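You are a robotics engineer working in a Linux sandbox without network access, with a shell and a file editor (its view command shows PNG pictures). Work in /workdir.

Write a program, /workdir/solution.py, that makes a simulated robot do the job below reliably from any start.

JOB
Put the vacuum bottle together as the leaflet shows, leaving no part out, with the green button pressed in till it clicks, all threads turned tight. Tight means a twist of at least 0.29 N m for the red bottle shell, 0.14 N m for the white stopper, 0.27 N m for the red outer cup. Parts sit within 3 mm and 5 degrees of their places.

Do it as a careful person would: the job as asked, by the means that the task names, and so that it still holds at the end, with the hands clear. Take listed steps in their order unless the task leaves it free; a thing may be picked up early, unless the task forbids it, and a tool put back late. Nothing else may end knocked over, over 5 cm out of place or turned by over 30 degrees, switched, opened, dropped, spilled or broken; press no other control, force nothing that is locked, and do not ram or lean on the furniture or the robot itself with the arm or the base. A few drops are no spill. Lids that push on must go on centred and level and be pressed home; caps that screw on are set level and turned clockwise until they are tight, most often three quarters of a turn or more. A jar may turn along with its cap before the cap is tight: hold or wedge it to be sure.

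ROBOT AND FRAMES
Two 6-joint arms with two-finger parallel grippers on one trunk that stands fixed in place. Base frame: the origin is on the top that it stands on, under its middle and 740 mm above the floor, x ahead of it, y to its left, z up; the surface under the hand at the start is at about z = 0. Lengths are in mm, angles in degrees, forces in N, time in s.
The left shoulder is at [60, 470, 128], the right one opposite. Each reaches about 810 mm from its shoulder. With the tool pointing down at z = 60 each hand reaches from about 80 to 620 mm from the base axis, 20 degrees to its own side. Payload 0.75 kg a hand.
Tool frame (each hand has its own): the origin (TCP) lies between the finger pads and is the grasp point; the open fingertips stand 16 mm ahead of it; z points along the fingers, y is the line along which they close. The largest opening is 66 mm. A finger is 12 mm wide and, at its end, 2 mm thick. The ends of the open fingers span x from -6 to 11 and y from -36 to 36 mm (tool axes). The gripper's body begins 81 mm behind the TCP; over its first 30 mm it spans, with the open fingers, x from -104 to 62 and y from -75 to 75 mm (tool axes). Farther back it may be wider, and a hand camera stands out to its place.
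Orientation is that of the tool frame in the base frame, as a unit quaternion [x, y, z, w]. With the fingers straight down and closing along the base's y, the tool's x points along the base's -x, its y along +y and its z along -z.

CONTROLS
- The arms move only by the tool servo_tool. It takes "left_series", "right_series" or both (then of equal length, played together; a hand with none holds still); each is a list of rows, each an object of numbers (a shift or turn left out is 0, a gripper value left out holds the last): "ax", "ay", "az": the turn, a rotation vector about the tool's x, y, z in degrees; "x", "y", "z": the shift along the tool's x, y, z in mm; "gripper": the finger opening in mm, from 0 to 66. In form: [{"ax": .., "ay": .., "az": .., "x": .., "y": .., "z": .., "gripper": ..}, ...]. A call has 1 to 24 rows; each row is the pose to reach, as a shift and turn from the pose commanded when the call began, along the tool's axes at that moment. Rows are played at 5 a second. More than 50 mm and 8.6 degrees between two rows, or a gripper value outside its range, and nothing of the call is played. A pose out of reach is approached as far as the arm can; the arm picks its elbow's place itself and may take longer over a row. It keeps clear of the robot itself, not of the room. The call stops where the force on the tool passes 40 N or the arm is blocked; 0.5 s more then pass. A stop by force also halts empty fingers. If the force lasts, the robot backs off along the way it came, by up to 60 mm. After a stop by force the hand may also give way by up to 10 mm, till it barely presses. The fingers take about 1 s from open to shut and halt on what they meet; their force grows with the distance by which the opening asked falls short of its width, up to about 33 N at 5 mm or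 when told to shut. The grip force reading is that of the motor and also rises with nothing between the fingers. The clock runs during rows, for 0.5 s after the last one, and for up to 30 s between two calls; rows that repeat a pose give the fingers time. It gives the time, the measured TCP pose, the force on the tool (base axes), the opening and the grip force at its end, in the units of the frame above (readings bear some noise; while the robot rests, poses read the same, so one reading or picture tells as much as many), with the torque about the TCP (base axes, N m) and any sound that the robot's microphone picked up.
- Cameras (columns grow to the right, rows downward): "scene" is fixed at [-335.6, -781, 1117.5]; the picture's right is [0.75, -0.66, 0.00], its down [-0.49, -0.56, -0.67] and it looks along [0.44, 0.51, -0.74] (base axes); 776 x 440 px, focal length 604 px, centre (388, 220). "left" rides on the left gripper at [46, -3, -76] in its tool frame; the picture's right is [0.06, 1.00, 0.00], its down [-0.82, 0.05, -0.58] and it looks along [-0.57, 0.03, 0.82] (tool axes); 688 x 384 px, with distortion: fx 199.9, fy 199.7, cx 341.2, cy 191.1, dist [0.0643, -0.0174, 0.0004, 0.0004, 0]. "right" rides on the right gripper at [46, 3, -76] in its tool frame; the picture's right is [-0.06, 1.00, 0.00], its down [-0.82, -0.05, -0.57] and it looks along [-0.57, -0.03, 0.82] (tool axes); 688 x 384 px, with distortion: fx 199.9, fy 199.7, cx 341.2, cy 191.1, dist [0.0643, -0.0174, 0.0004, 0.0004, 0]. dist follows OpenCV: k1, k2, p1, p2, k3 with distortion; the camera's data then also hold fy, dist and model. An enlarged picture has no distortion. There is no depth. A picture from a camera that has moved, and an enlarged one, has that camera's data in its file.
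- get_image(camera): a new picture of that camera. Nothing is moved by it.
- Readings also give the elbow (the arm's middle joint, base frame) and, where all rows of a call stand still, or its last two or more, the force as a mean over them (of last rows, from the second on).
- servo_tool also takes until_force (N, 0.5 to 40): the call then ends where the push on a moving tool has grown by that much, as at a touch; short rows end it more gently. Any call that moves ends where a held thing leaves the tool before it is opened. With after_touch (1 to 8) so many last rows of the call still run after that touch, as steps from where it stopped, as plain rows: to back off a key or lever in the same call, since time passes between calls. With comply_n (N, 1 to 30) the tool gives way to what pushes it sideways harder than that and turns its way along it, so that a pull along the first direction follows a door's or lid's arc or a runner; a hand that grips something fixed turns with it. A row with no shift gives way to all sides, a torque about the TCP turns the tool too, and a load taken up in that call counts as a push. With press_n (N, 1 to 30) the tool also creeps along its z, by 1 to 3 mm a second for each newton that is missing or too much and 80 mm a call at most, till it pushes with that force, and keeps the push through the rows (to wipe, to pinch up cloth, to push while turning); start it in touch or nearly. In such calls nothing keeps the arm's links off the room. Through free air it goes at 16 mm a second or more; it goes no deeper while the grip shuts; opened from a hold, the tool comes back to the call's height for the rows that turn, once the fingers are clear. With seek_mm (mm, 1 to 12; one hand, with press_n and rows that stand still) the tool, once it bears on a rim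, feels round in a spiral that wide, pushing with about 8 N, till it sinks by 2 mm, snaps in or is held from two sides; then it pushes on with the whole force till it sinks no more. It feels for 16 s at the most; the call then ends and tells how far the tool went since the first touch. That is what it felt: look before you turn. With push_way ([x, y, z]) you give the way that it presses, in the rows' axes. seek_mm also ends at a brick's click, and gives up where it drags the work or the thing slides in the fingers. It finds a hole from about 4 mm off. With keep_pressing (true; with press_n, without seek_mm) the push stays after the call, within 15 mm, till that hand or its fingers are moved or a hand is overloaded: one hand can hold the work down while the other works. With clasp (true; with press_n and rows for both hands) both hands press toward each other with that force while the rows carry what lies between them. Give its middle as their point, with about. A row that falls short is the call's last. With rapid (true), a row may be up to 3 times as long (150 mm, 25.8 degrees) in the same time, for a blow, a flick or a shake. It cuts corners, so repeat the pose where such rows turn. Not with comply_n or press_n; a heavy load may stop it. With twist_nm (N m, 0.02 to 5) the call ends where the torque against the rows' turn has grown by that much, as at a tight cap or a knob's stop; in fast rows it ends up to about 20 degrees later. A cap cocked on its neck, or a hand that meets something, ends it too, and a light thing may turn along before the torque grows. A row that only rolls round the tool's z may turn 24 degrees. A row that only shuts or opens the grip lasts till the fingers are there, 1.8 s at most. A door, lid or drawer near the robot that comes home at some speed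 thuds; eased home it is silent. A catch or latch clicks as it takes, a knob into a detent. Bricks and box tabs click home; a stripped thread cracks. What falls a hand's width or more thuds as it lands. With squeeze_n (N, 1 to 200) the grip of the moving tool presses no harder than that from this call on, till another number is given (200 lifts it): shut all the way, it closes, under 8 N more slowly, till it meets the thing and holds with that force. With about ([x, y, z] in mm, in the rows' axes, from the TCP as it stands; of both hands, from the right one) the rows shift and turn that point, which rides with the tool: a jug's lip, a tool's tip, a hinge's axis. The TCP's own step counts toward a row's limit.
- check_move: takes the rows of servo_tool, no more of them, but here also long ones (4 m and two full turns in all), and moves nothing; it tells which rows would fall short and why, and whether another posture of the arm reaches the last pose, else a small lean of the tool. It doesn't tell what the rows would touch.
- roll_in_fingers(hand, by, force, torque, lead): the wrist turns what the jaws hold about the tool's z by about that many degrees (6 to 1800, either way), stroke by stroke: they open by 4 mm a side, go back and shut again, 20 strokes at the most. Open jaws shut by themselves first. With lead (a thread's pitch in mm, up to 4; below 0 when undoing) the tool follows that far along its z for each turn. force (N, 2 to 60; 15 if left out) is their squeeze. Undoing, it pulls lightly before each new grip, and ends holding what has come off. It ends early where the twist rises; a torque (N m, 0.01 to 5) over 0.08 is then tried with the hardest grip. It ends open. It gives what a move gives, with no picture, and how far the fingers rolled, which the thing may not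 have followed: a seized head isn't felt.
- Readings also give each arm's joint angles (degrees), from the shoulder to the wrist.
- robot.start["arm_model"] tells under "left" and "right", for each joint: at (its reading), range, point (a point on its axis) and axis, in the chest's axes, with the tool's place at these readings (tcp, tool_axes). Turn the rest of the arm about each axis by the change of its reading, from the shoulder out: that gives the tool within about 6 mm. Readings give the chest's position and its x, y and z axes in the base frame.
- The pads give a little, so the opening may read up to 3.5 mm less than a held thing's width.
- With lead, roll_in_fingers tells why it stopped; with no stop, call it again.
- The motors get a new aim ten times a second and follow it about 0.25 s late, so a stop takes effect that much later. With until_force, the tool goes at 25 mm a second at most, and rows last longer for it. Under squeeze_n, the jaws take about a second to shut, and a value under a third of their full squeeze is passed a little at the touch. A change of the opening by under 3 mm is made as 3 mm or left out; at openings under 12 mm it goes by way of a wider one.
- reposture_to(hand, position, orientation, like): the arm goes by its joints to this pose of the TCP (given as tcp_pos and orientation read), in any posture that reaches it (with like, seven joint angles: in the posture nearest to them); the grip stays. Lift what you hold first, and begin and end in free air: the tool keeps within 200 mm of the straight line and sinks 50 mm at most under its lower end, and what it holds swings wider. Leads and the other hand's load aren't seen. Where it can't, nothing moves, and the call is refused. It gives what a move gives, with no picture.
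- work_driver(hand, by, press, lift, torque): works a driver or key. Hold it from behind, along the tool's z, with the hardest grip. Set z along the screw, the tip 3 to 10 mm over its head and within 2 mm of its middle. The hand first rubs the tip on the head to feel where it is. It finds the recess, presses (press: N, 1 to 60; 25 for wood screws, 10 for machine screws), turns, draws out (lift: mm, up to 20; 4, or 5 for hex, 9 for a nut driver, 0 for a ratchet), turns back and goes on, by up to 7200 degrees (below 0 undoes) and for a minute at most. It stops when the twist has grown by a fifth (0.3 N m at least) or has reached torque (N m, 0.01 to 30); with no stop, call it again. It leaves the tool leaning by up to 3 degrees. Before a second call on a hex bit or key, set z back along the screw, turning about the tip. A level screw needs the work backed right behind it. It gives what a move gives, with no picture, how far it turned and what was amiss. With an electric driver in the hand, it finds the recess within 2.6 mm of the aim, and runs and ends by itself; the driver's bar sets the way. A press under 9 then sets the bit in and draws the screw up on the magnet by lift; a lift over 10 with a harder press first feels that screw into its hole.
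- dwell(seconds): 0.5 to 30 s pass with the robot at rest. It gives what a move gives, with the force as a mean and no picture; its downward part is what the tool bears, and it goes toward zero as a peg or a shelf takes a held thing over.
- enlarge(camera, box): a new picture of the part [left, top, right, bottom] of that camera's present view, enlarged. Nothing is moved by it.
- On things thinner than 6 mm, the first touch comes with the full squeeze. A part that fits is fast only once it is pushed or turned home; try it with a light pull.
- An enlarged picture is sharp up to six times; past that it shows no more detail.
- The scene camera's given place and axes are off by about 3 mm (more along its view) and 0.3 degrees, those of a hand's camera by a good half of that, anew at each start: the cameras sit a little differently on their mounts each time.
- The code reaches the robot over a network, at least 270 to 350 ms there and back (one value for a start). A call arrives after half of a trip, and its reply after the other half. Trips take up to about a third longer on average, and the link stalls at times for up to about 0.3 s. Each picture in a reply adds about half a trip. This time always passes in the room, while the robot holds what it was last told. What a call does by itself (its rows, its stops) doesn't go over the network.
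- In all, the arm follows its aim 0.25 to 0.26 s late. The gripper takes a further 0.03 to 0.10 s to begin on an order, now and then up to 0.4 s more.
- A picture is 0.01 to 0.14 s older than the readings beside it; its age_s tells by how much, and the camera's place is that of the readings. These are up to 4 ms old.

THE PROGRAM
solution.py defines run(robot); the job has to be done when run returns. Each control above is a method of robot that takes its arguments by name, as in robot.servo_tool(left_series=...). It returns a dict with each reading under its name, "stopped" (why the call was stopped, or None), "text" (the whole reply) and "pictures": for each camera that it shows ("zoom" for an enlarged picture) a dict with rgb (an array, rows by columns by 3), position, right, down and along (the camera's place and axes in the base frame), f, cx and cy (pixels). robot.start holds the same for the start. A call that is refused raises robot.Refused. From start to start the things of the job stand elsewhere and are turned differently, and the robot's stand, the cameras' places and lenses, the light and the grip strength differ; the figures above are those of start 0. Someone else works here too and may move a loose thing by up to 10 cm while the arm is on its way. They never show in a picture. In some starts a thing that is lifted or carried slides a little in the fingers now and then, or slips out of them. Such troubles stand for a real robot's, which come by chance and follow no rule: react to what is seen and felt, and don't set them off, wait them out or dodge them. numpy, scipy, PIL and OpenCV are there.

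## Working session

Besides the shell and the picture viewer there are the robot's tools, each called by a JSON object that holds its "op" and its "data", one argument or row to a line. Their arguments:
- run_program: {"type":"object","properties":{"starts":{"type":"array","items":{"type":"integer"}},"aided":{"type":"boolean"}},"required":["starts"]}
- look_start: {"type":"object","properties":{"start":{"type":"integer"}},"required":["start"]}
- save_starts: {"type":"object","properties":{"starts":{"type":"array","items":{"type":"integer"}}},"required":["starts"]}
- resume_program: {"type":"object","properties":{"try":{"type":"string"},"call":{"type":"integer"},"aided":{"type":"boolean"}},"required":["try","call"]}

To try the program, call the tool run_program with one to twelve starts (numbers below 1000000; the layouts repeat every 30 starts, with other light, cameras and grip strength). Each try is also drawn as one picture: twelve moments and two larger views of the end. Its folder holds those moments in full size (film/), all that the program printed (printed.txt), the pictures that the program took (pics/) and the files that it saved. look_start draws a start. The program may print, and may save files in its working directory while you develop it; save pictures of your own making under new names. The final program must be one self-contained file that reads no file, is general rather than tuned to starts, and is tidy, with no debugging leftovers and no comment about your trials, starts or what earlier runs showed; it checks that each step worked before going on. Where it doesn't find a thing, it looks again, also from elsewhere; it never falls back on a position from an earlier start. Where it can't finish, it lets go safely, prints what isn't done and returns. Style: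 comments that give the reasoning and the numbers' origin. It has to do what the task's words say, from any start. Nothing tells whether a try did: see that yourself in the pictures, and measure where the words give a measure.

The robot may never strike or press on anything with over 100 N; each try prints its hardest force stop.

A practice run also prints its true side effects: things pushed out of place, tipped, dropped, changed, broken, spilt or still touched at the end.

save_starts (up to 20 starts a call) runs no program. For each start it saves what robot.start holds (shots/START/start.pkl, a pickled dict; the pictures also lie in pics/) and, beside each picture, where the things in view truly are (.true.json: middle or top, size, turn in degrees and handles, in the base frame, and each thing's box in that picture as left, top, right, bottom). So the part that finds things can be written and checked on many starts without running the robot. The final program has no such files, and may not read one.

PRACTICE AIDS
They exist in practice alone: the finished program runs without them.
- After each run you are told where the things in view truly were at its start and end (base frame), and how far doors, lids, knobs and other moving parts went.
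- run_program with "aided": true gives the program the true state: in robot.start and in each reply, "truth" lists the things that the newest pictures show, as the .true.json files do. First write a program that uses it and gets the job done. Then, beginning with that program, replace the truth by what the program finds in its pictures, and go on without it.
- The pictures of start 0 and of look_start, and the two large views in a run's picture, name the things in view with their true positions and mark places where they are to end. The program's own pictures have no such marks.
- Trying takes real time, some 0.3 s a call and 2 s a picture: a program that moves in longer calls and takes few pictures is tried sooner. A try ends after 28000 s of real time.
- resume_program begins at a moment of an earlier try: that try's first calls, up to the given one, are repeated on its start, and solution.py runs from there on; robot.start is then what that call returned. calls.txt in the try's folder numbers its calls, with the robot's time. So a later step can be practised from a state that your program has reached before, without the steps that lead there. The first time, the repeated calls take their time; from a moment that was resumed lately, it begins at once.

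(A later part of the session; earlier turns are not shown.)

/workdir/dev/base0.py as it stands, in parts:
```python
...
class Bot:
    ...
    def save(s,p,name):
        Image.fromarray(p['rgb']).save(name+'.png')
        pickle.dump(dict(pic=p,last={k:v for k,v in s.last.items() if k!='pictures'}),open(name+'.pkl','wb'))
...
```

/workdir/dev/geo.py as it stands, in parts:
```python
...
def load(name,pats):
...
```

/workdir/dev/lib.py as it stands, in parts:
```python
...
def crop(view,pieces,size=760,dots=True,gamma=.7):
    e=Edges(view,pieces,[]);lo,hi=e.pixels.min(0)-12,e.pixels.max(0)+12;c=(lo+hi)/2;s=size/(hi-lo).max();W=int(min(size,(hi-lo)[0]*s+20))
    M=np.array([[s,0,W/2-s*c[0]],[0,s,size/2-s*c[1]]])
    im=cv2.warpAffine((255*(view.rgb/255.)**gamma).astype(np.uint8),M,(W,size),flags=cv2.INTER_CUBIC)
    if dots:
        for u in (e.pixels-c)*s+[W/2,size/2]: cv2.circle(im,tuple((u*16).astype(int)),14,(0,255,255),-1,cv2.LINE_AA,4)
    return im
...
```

```bash
cd /workdir && cmp solution.py dev/final_d.py; python3 - <<'E'
from PIL import Image, ImageDraw
import numpy as np, glob, json, os
W=Image.new('RGB',(640*3,370*4))
for i,s in enumerate(range(3036,3048)):
    m=Image.open(f'runs/061_start{s}/film.png').convert('RGB').crop((0,615,640,985));ImageDraw.Draw(m).text((4,4),str(s),fill=(0,255,255))
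    W.paste(m,((i%3)*640,(i//3)*370))
W.save('/tmp/a.png')
# strongly enlarged scene pictures are the program's close-ups of the stack
for s in (3044,):
    d=f'runs/061_start{s}'
    fs=sorted(glob.glob(d+'/pics/*_zoom.json'),key=lambda f:int(os.path.basename(f).split('_')[0]))
    print([(os.path.basename(f).split('_')[0],round(j['f'])) for f in fs for j in [json.load(open(f))] if j['position'][2]>700])
E
```

```text
[('001', 481), ('008', 834), ('009', 2862), ('011', 2873), ('012', 2873), ('013', 2648), ('014', 2862), ('016', 2896), ('017', 2862), ('018', 2824), ('019', 2896), ('021', 2862), ('022', 2873), ('023', 2896), ('024', 678), ('025', 1007), ('040', 836), ('041', 678), ('042', 1007), ('066', 2896), ('086', 2873), ('087', 836), ('088', 678), ('089', 1004), ('108', 2159), ('137', 2458), ('138', 837), ('139', 679), ('140', 1012), ('159', 2159), ('175', 2306), ('204', 2434), ('205', 837), ('206', 679), ('207', 1012), ('232', 1307), ('248', 2076), ('269', 2230), ('363', 2292), ('364', 837), ('365', 679), ('366', 1012), ('383', 1722), ('413', 837), ('414', 679), ('415', 1012), ('433', 1926), ('440', 2118), ('458', 2292), ('459', 837), ('460', 679), ('461', 1012), ('481', 1831), ('503', 2206), ('504', 837), ('505', 679), ('506', 1012), ('524', 1822), ('541', 2052), ('617', 2110), ('618', 837), ('619', 679), ('620', 1012), ('629', 837), ('630', 2896), ('631', 679), ('632', 1012), ('655', 1998), ('669', 2110), ('692', 2110), ('693', 837), ('694', 679), ('695', 1012), ('718', 1668), ('725', 1795), ('745', 1966), ('746', 837), ('747', 679), ('748', 1012), ('765', 1481), ('770', 1624), ('793', 1874), ('876', 1906)]
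```

View /tmp/a.png

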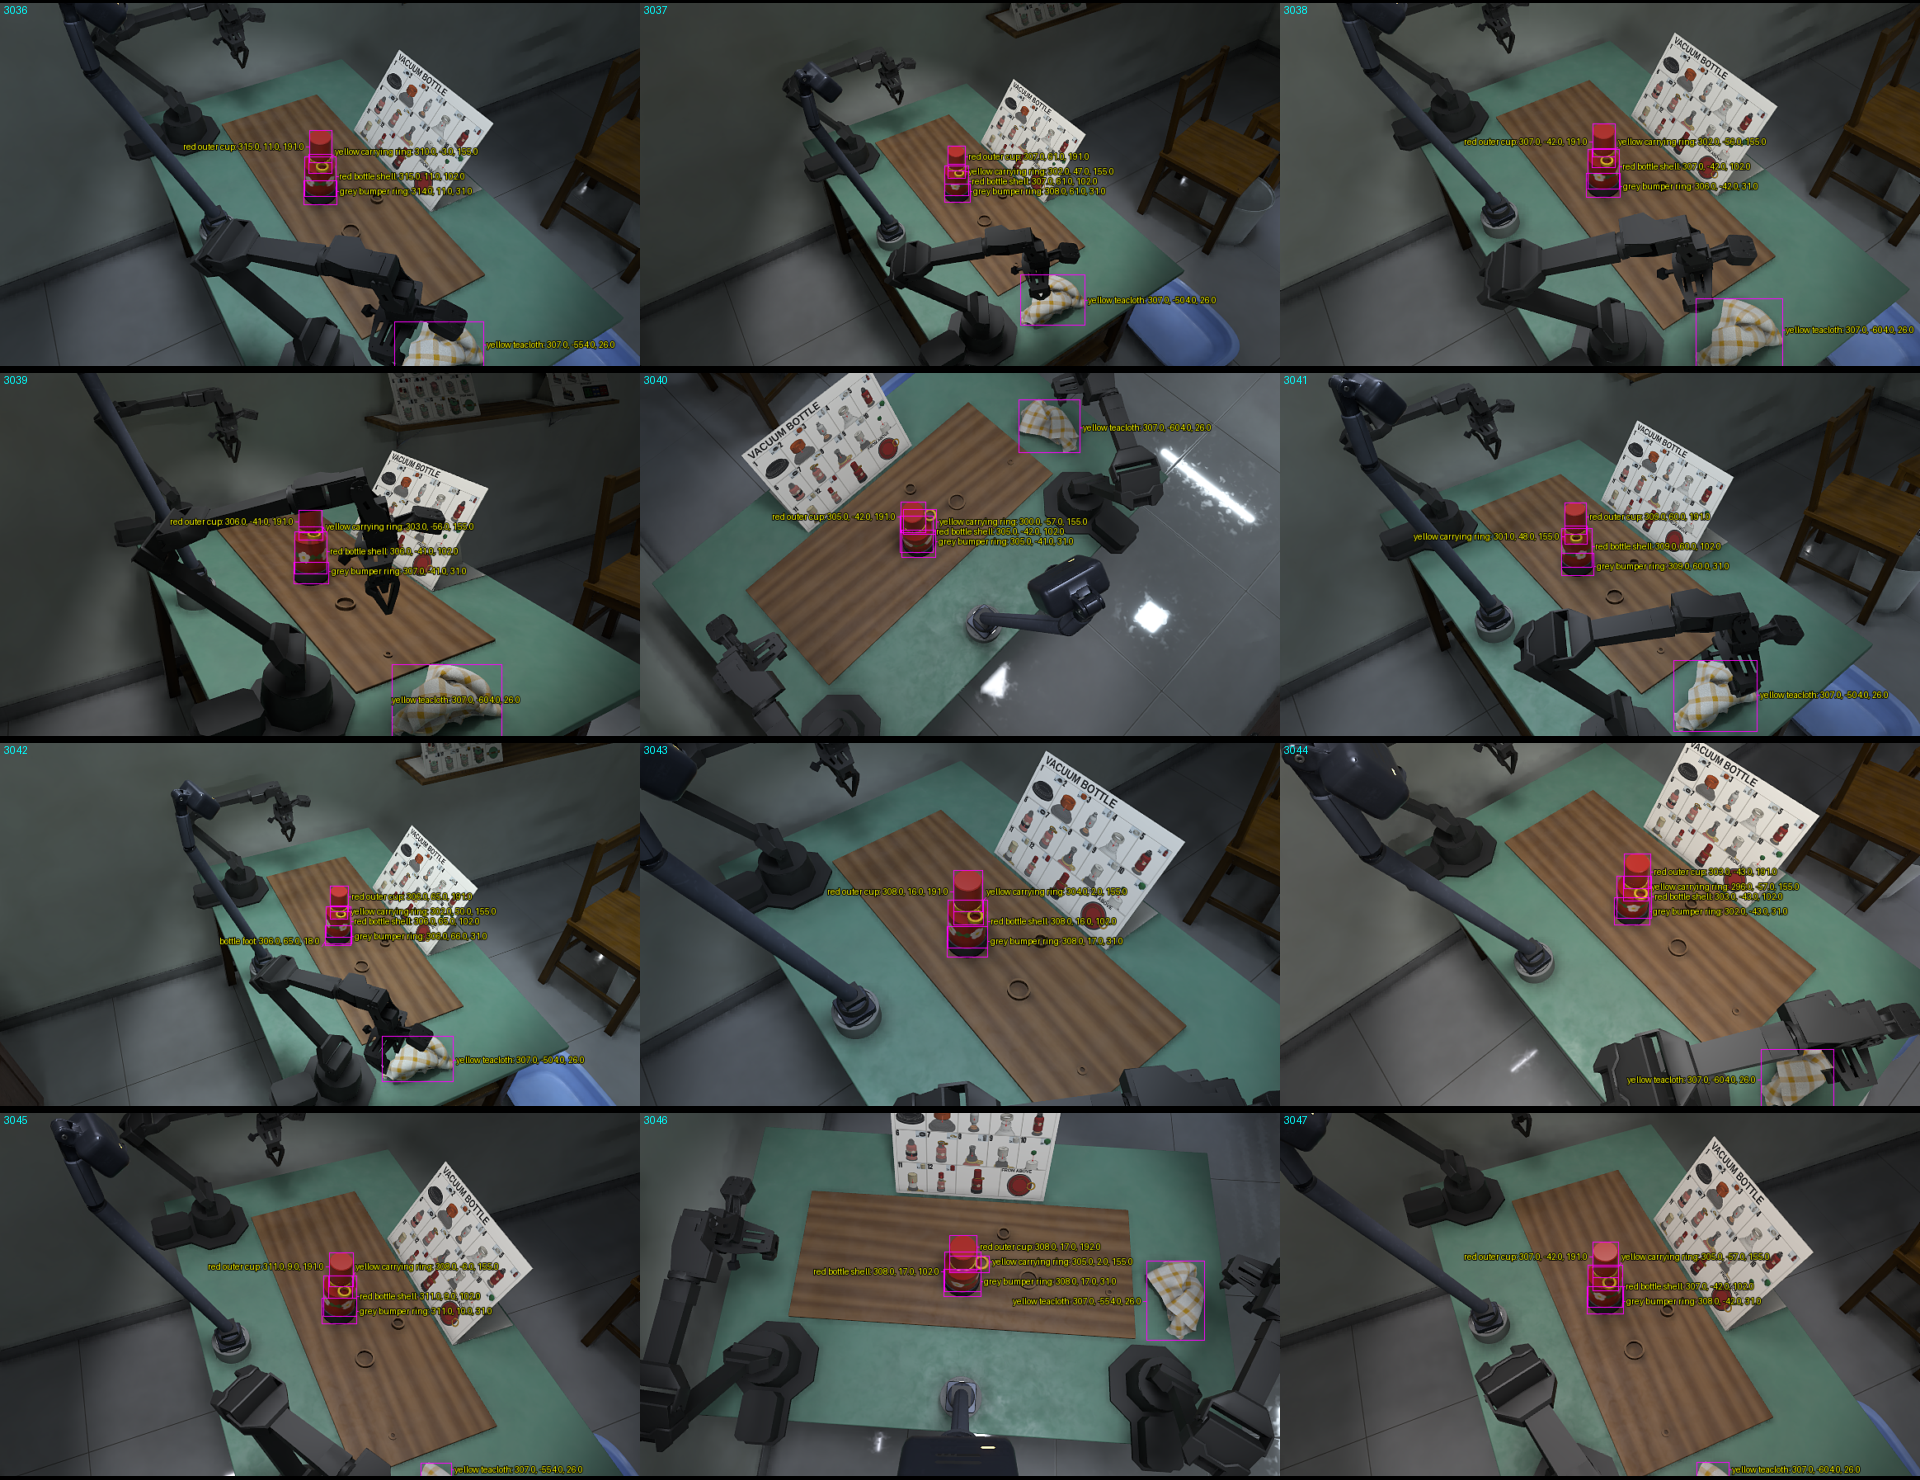

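```bash
cd /workdir && python3 - <<'E'
from PIL import Image, ImageDraw
import numpy as np, glob, json, os
w,h=125,165
W=Image.new('RGB',(w*15,h*12))
for i,s in enumerate(range(3036,3048)):
    d=f'runs/061_start{s}'
    fs=sorted(glob.glob(d+'/pics/*_zoom.json'),key=lambda f:int(os.path.basename(f).split('_')[0]))
    P=[(int(os.path.basename(f).split('_')[0]),j['f'],f[:-4]+'png') for f in fs for j in [json.load(open(f))] if j['position'][2]>700]
    # an inspection is a close-up that opens a run of scene pictures and is followed by a wide survey tile
    pick=[p for k,p in enumerate(P[:-1]) if p[0]>45 and p[0]-P[k-1][0]>3 and P[k+1][0]-p[0]<14 and P[k+1][1]<0.75*p[1]]+P[-1:]
    for c,p in enumerate(pick[:15]):
        m=Image.open(p[2]).convert('RGB').crop((388-167,0,388+167,440)).resize((w,h),Image.LANCZOS)
        m=Image.fromarray((255*(np.array(m)/255.)**.75).astype('uint8'));ImageDraw.Draw(m).text((2,2),f'{s if c==0 else ""} {p[0]}',fill=(0,255,255));W.paste(m,(c*w,i*h))
W.crop(W.getbbox()).save('/tmp/a.png')
E
```

```text
(no output)
```

View /tmp/a.png

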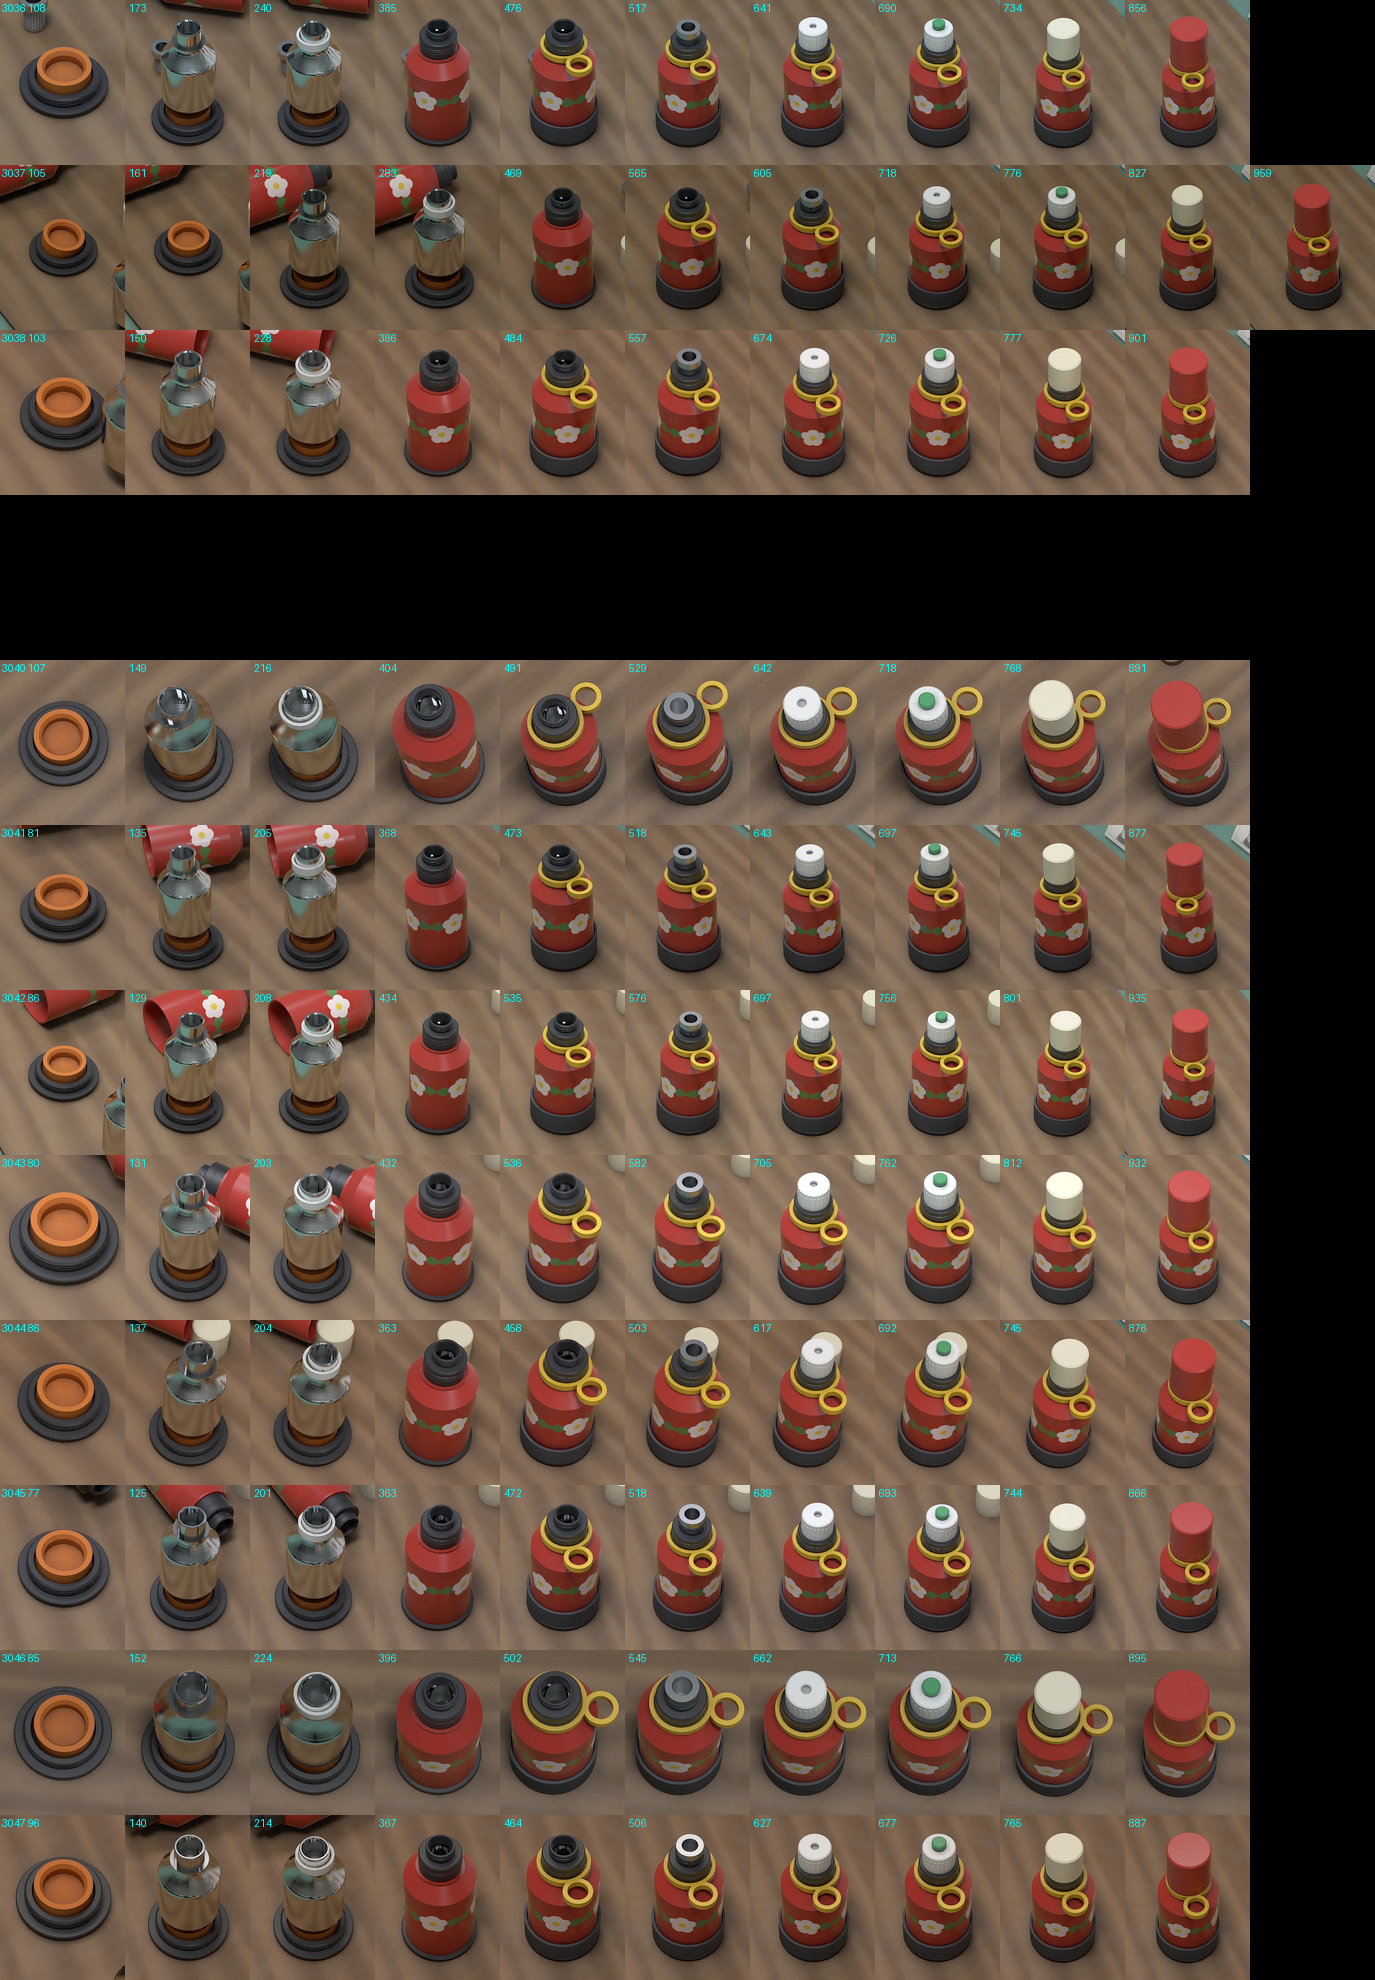

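```bash
cd /workdir && python3 - <<'E'
from PIL import Image, ImageDraw
import numpy as np, glob, json, os
w,h,C=190,106,10
rows=[]
for s,a,b in ((3038,30,103),(3040,30,107),(3038,488,557),(3047,681,765)):
    d=f'runs/061_start{s}'
    fs=sorted(glob.glob(d+'/pics/*_zoom.json'),key=lambda f:int(os.path.basename(f).split('_')[0]))
    P=[(n,f[:-4]+'png') for f in fs for j in [json.load(open(f))] for n in [int(os.path.basename(f).split('_')[0])] if j['position'][2]<500 and a<=n<=b][:30]
    R=Image.new('RGB',(w*C,h*((len(P)+C-1)//C)+8))
    for c,(n,f) in enumerate(P):
        m=Image.open(f).convert('RGB').resize((w,h),Image.LANCZOS);m=Image.fromarray((255*(np.array(m)/255.)**.7).astype('uint8'));ImageDraw.Draw(m).text((2,2),f'{s} {n}',fill=(0,255,255));R.paste(m,((c%C)*w,(c//C)*h))
    rows.append(np.array(R))
Image.fromarray(np.vstack(rows)).save('/tmp/a.png')
E
cmp solution.py dev/final_d.py && echo unchanged; grep -n "^import\|^from\|open(\|log(\|truth" solution.py
```

```text
unchanged
7:import contextlib
8:import functools
9:import itertools
11:import cv2
12:import numpy as np
13:from scipy.spatial import ConvexHull
474:        self.log = np.log(cv2.GaussianBlur(self.rgb.astype(np.float32), (0, 0), 0.8) + 20)
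499:                beyond = np.log(np.clip(light, darkest, lightest) / light) / 0.15
```

View /tmp/a.png

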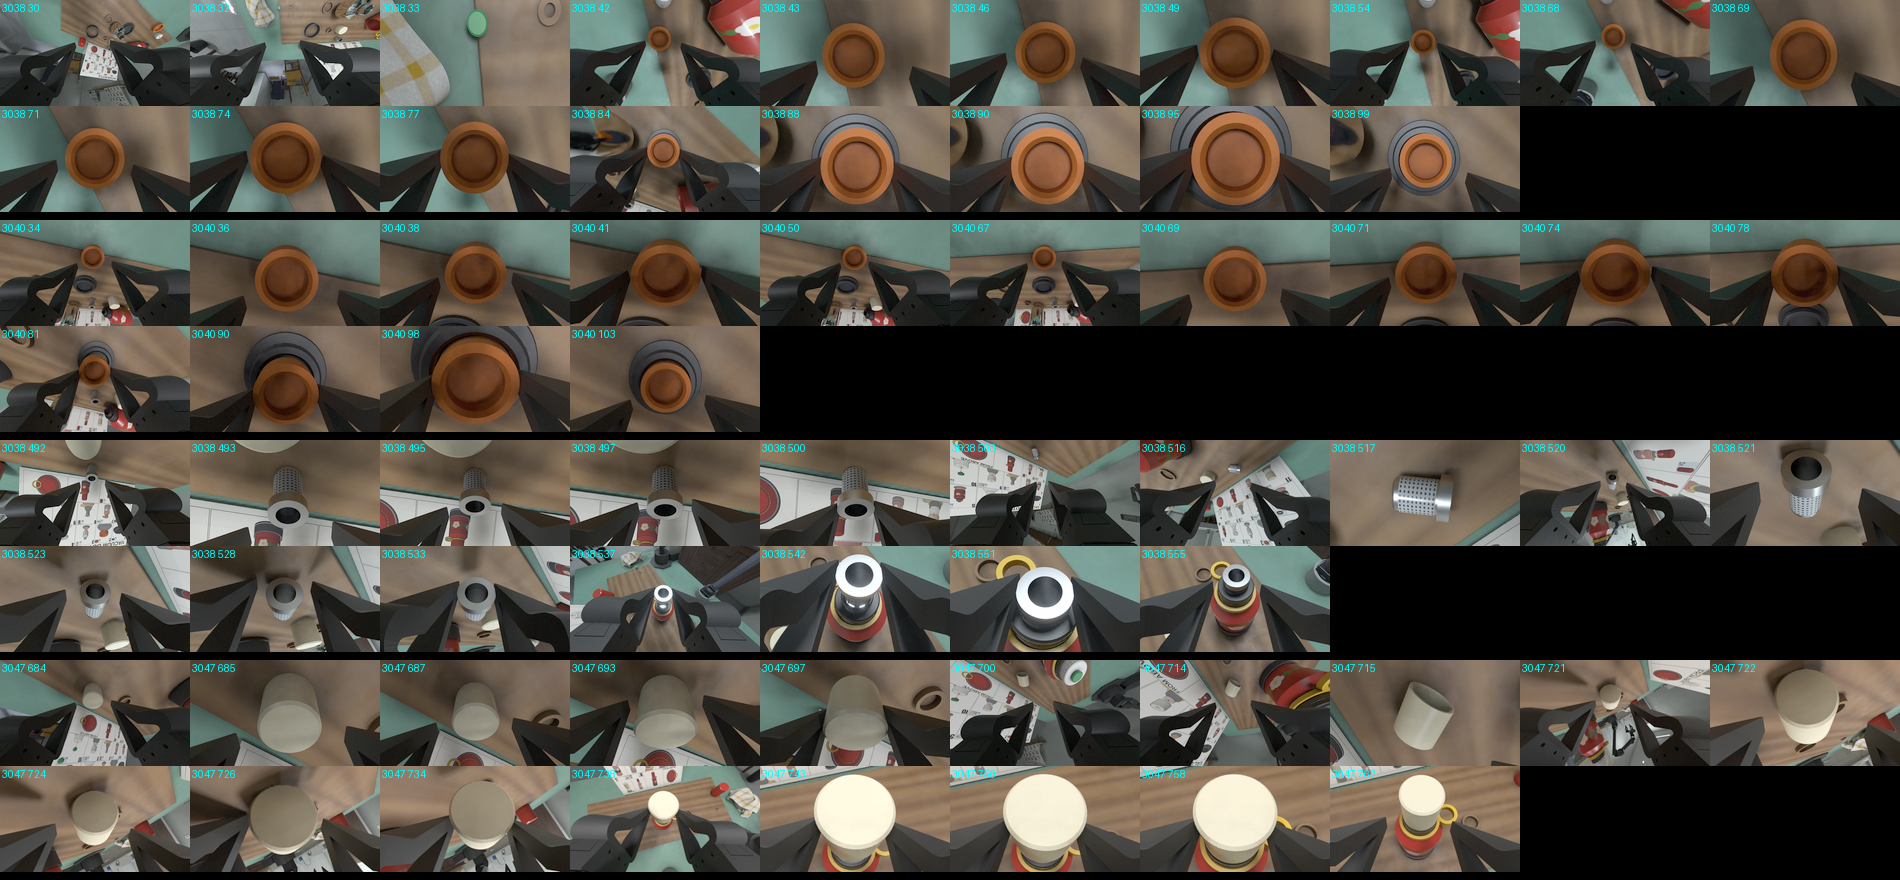

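```bash
cd /workdir; ls runs | head -4; for d in $(ls runs | head -2); do wc -l runs/$d/solution.py; tail -1 runs/$d/calls.txt; done; cmp solution.py runs/061_start3047/solution.py && echo "solution.py is the tested file"
```

```text
003_start0
004_start12
005_start12
006_start10
20 runs/003_start0/solution.py
9 5.7 s enlarge
73 runs/004_start12/solution.py
14 13.8 s enlarge
solution.py is the tested file
```

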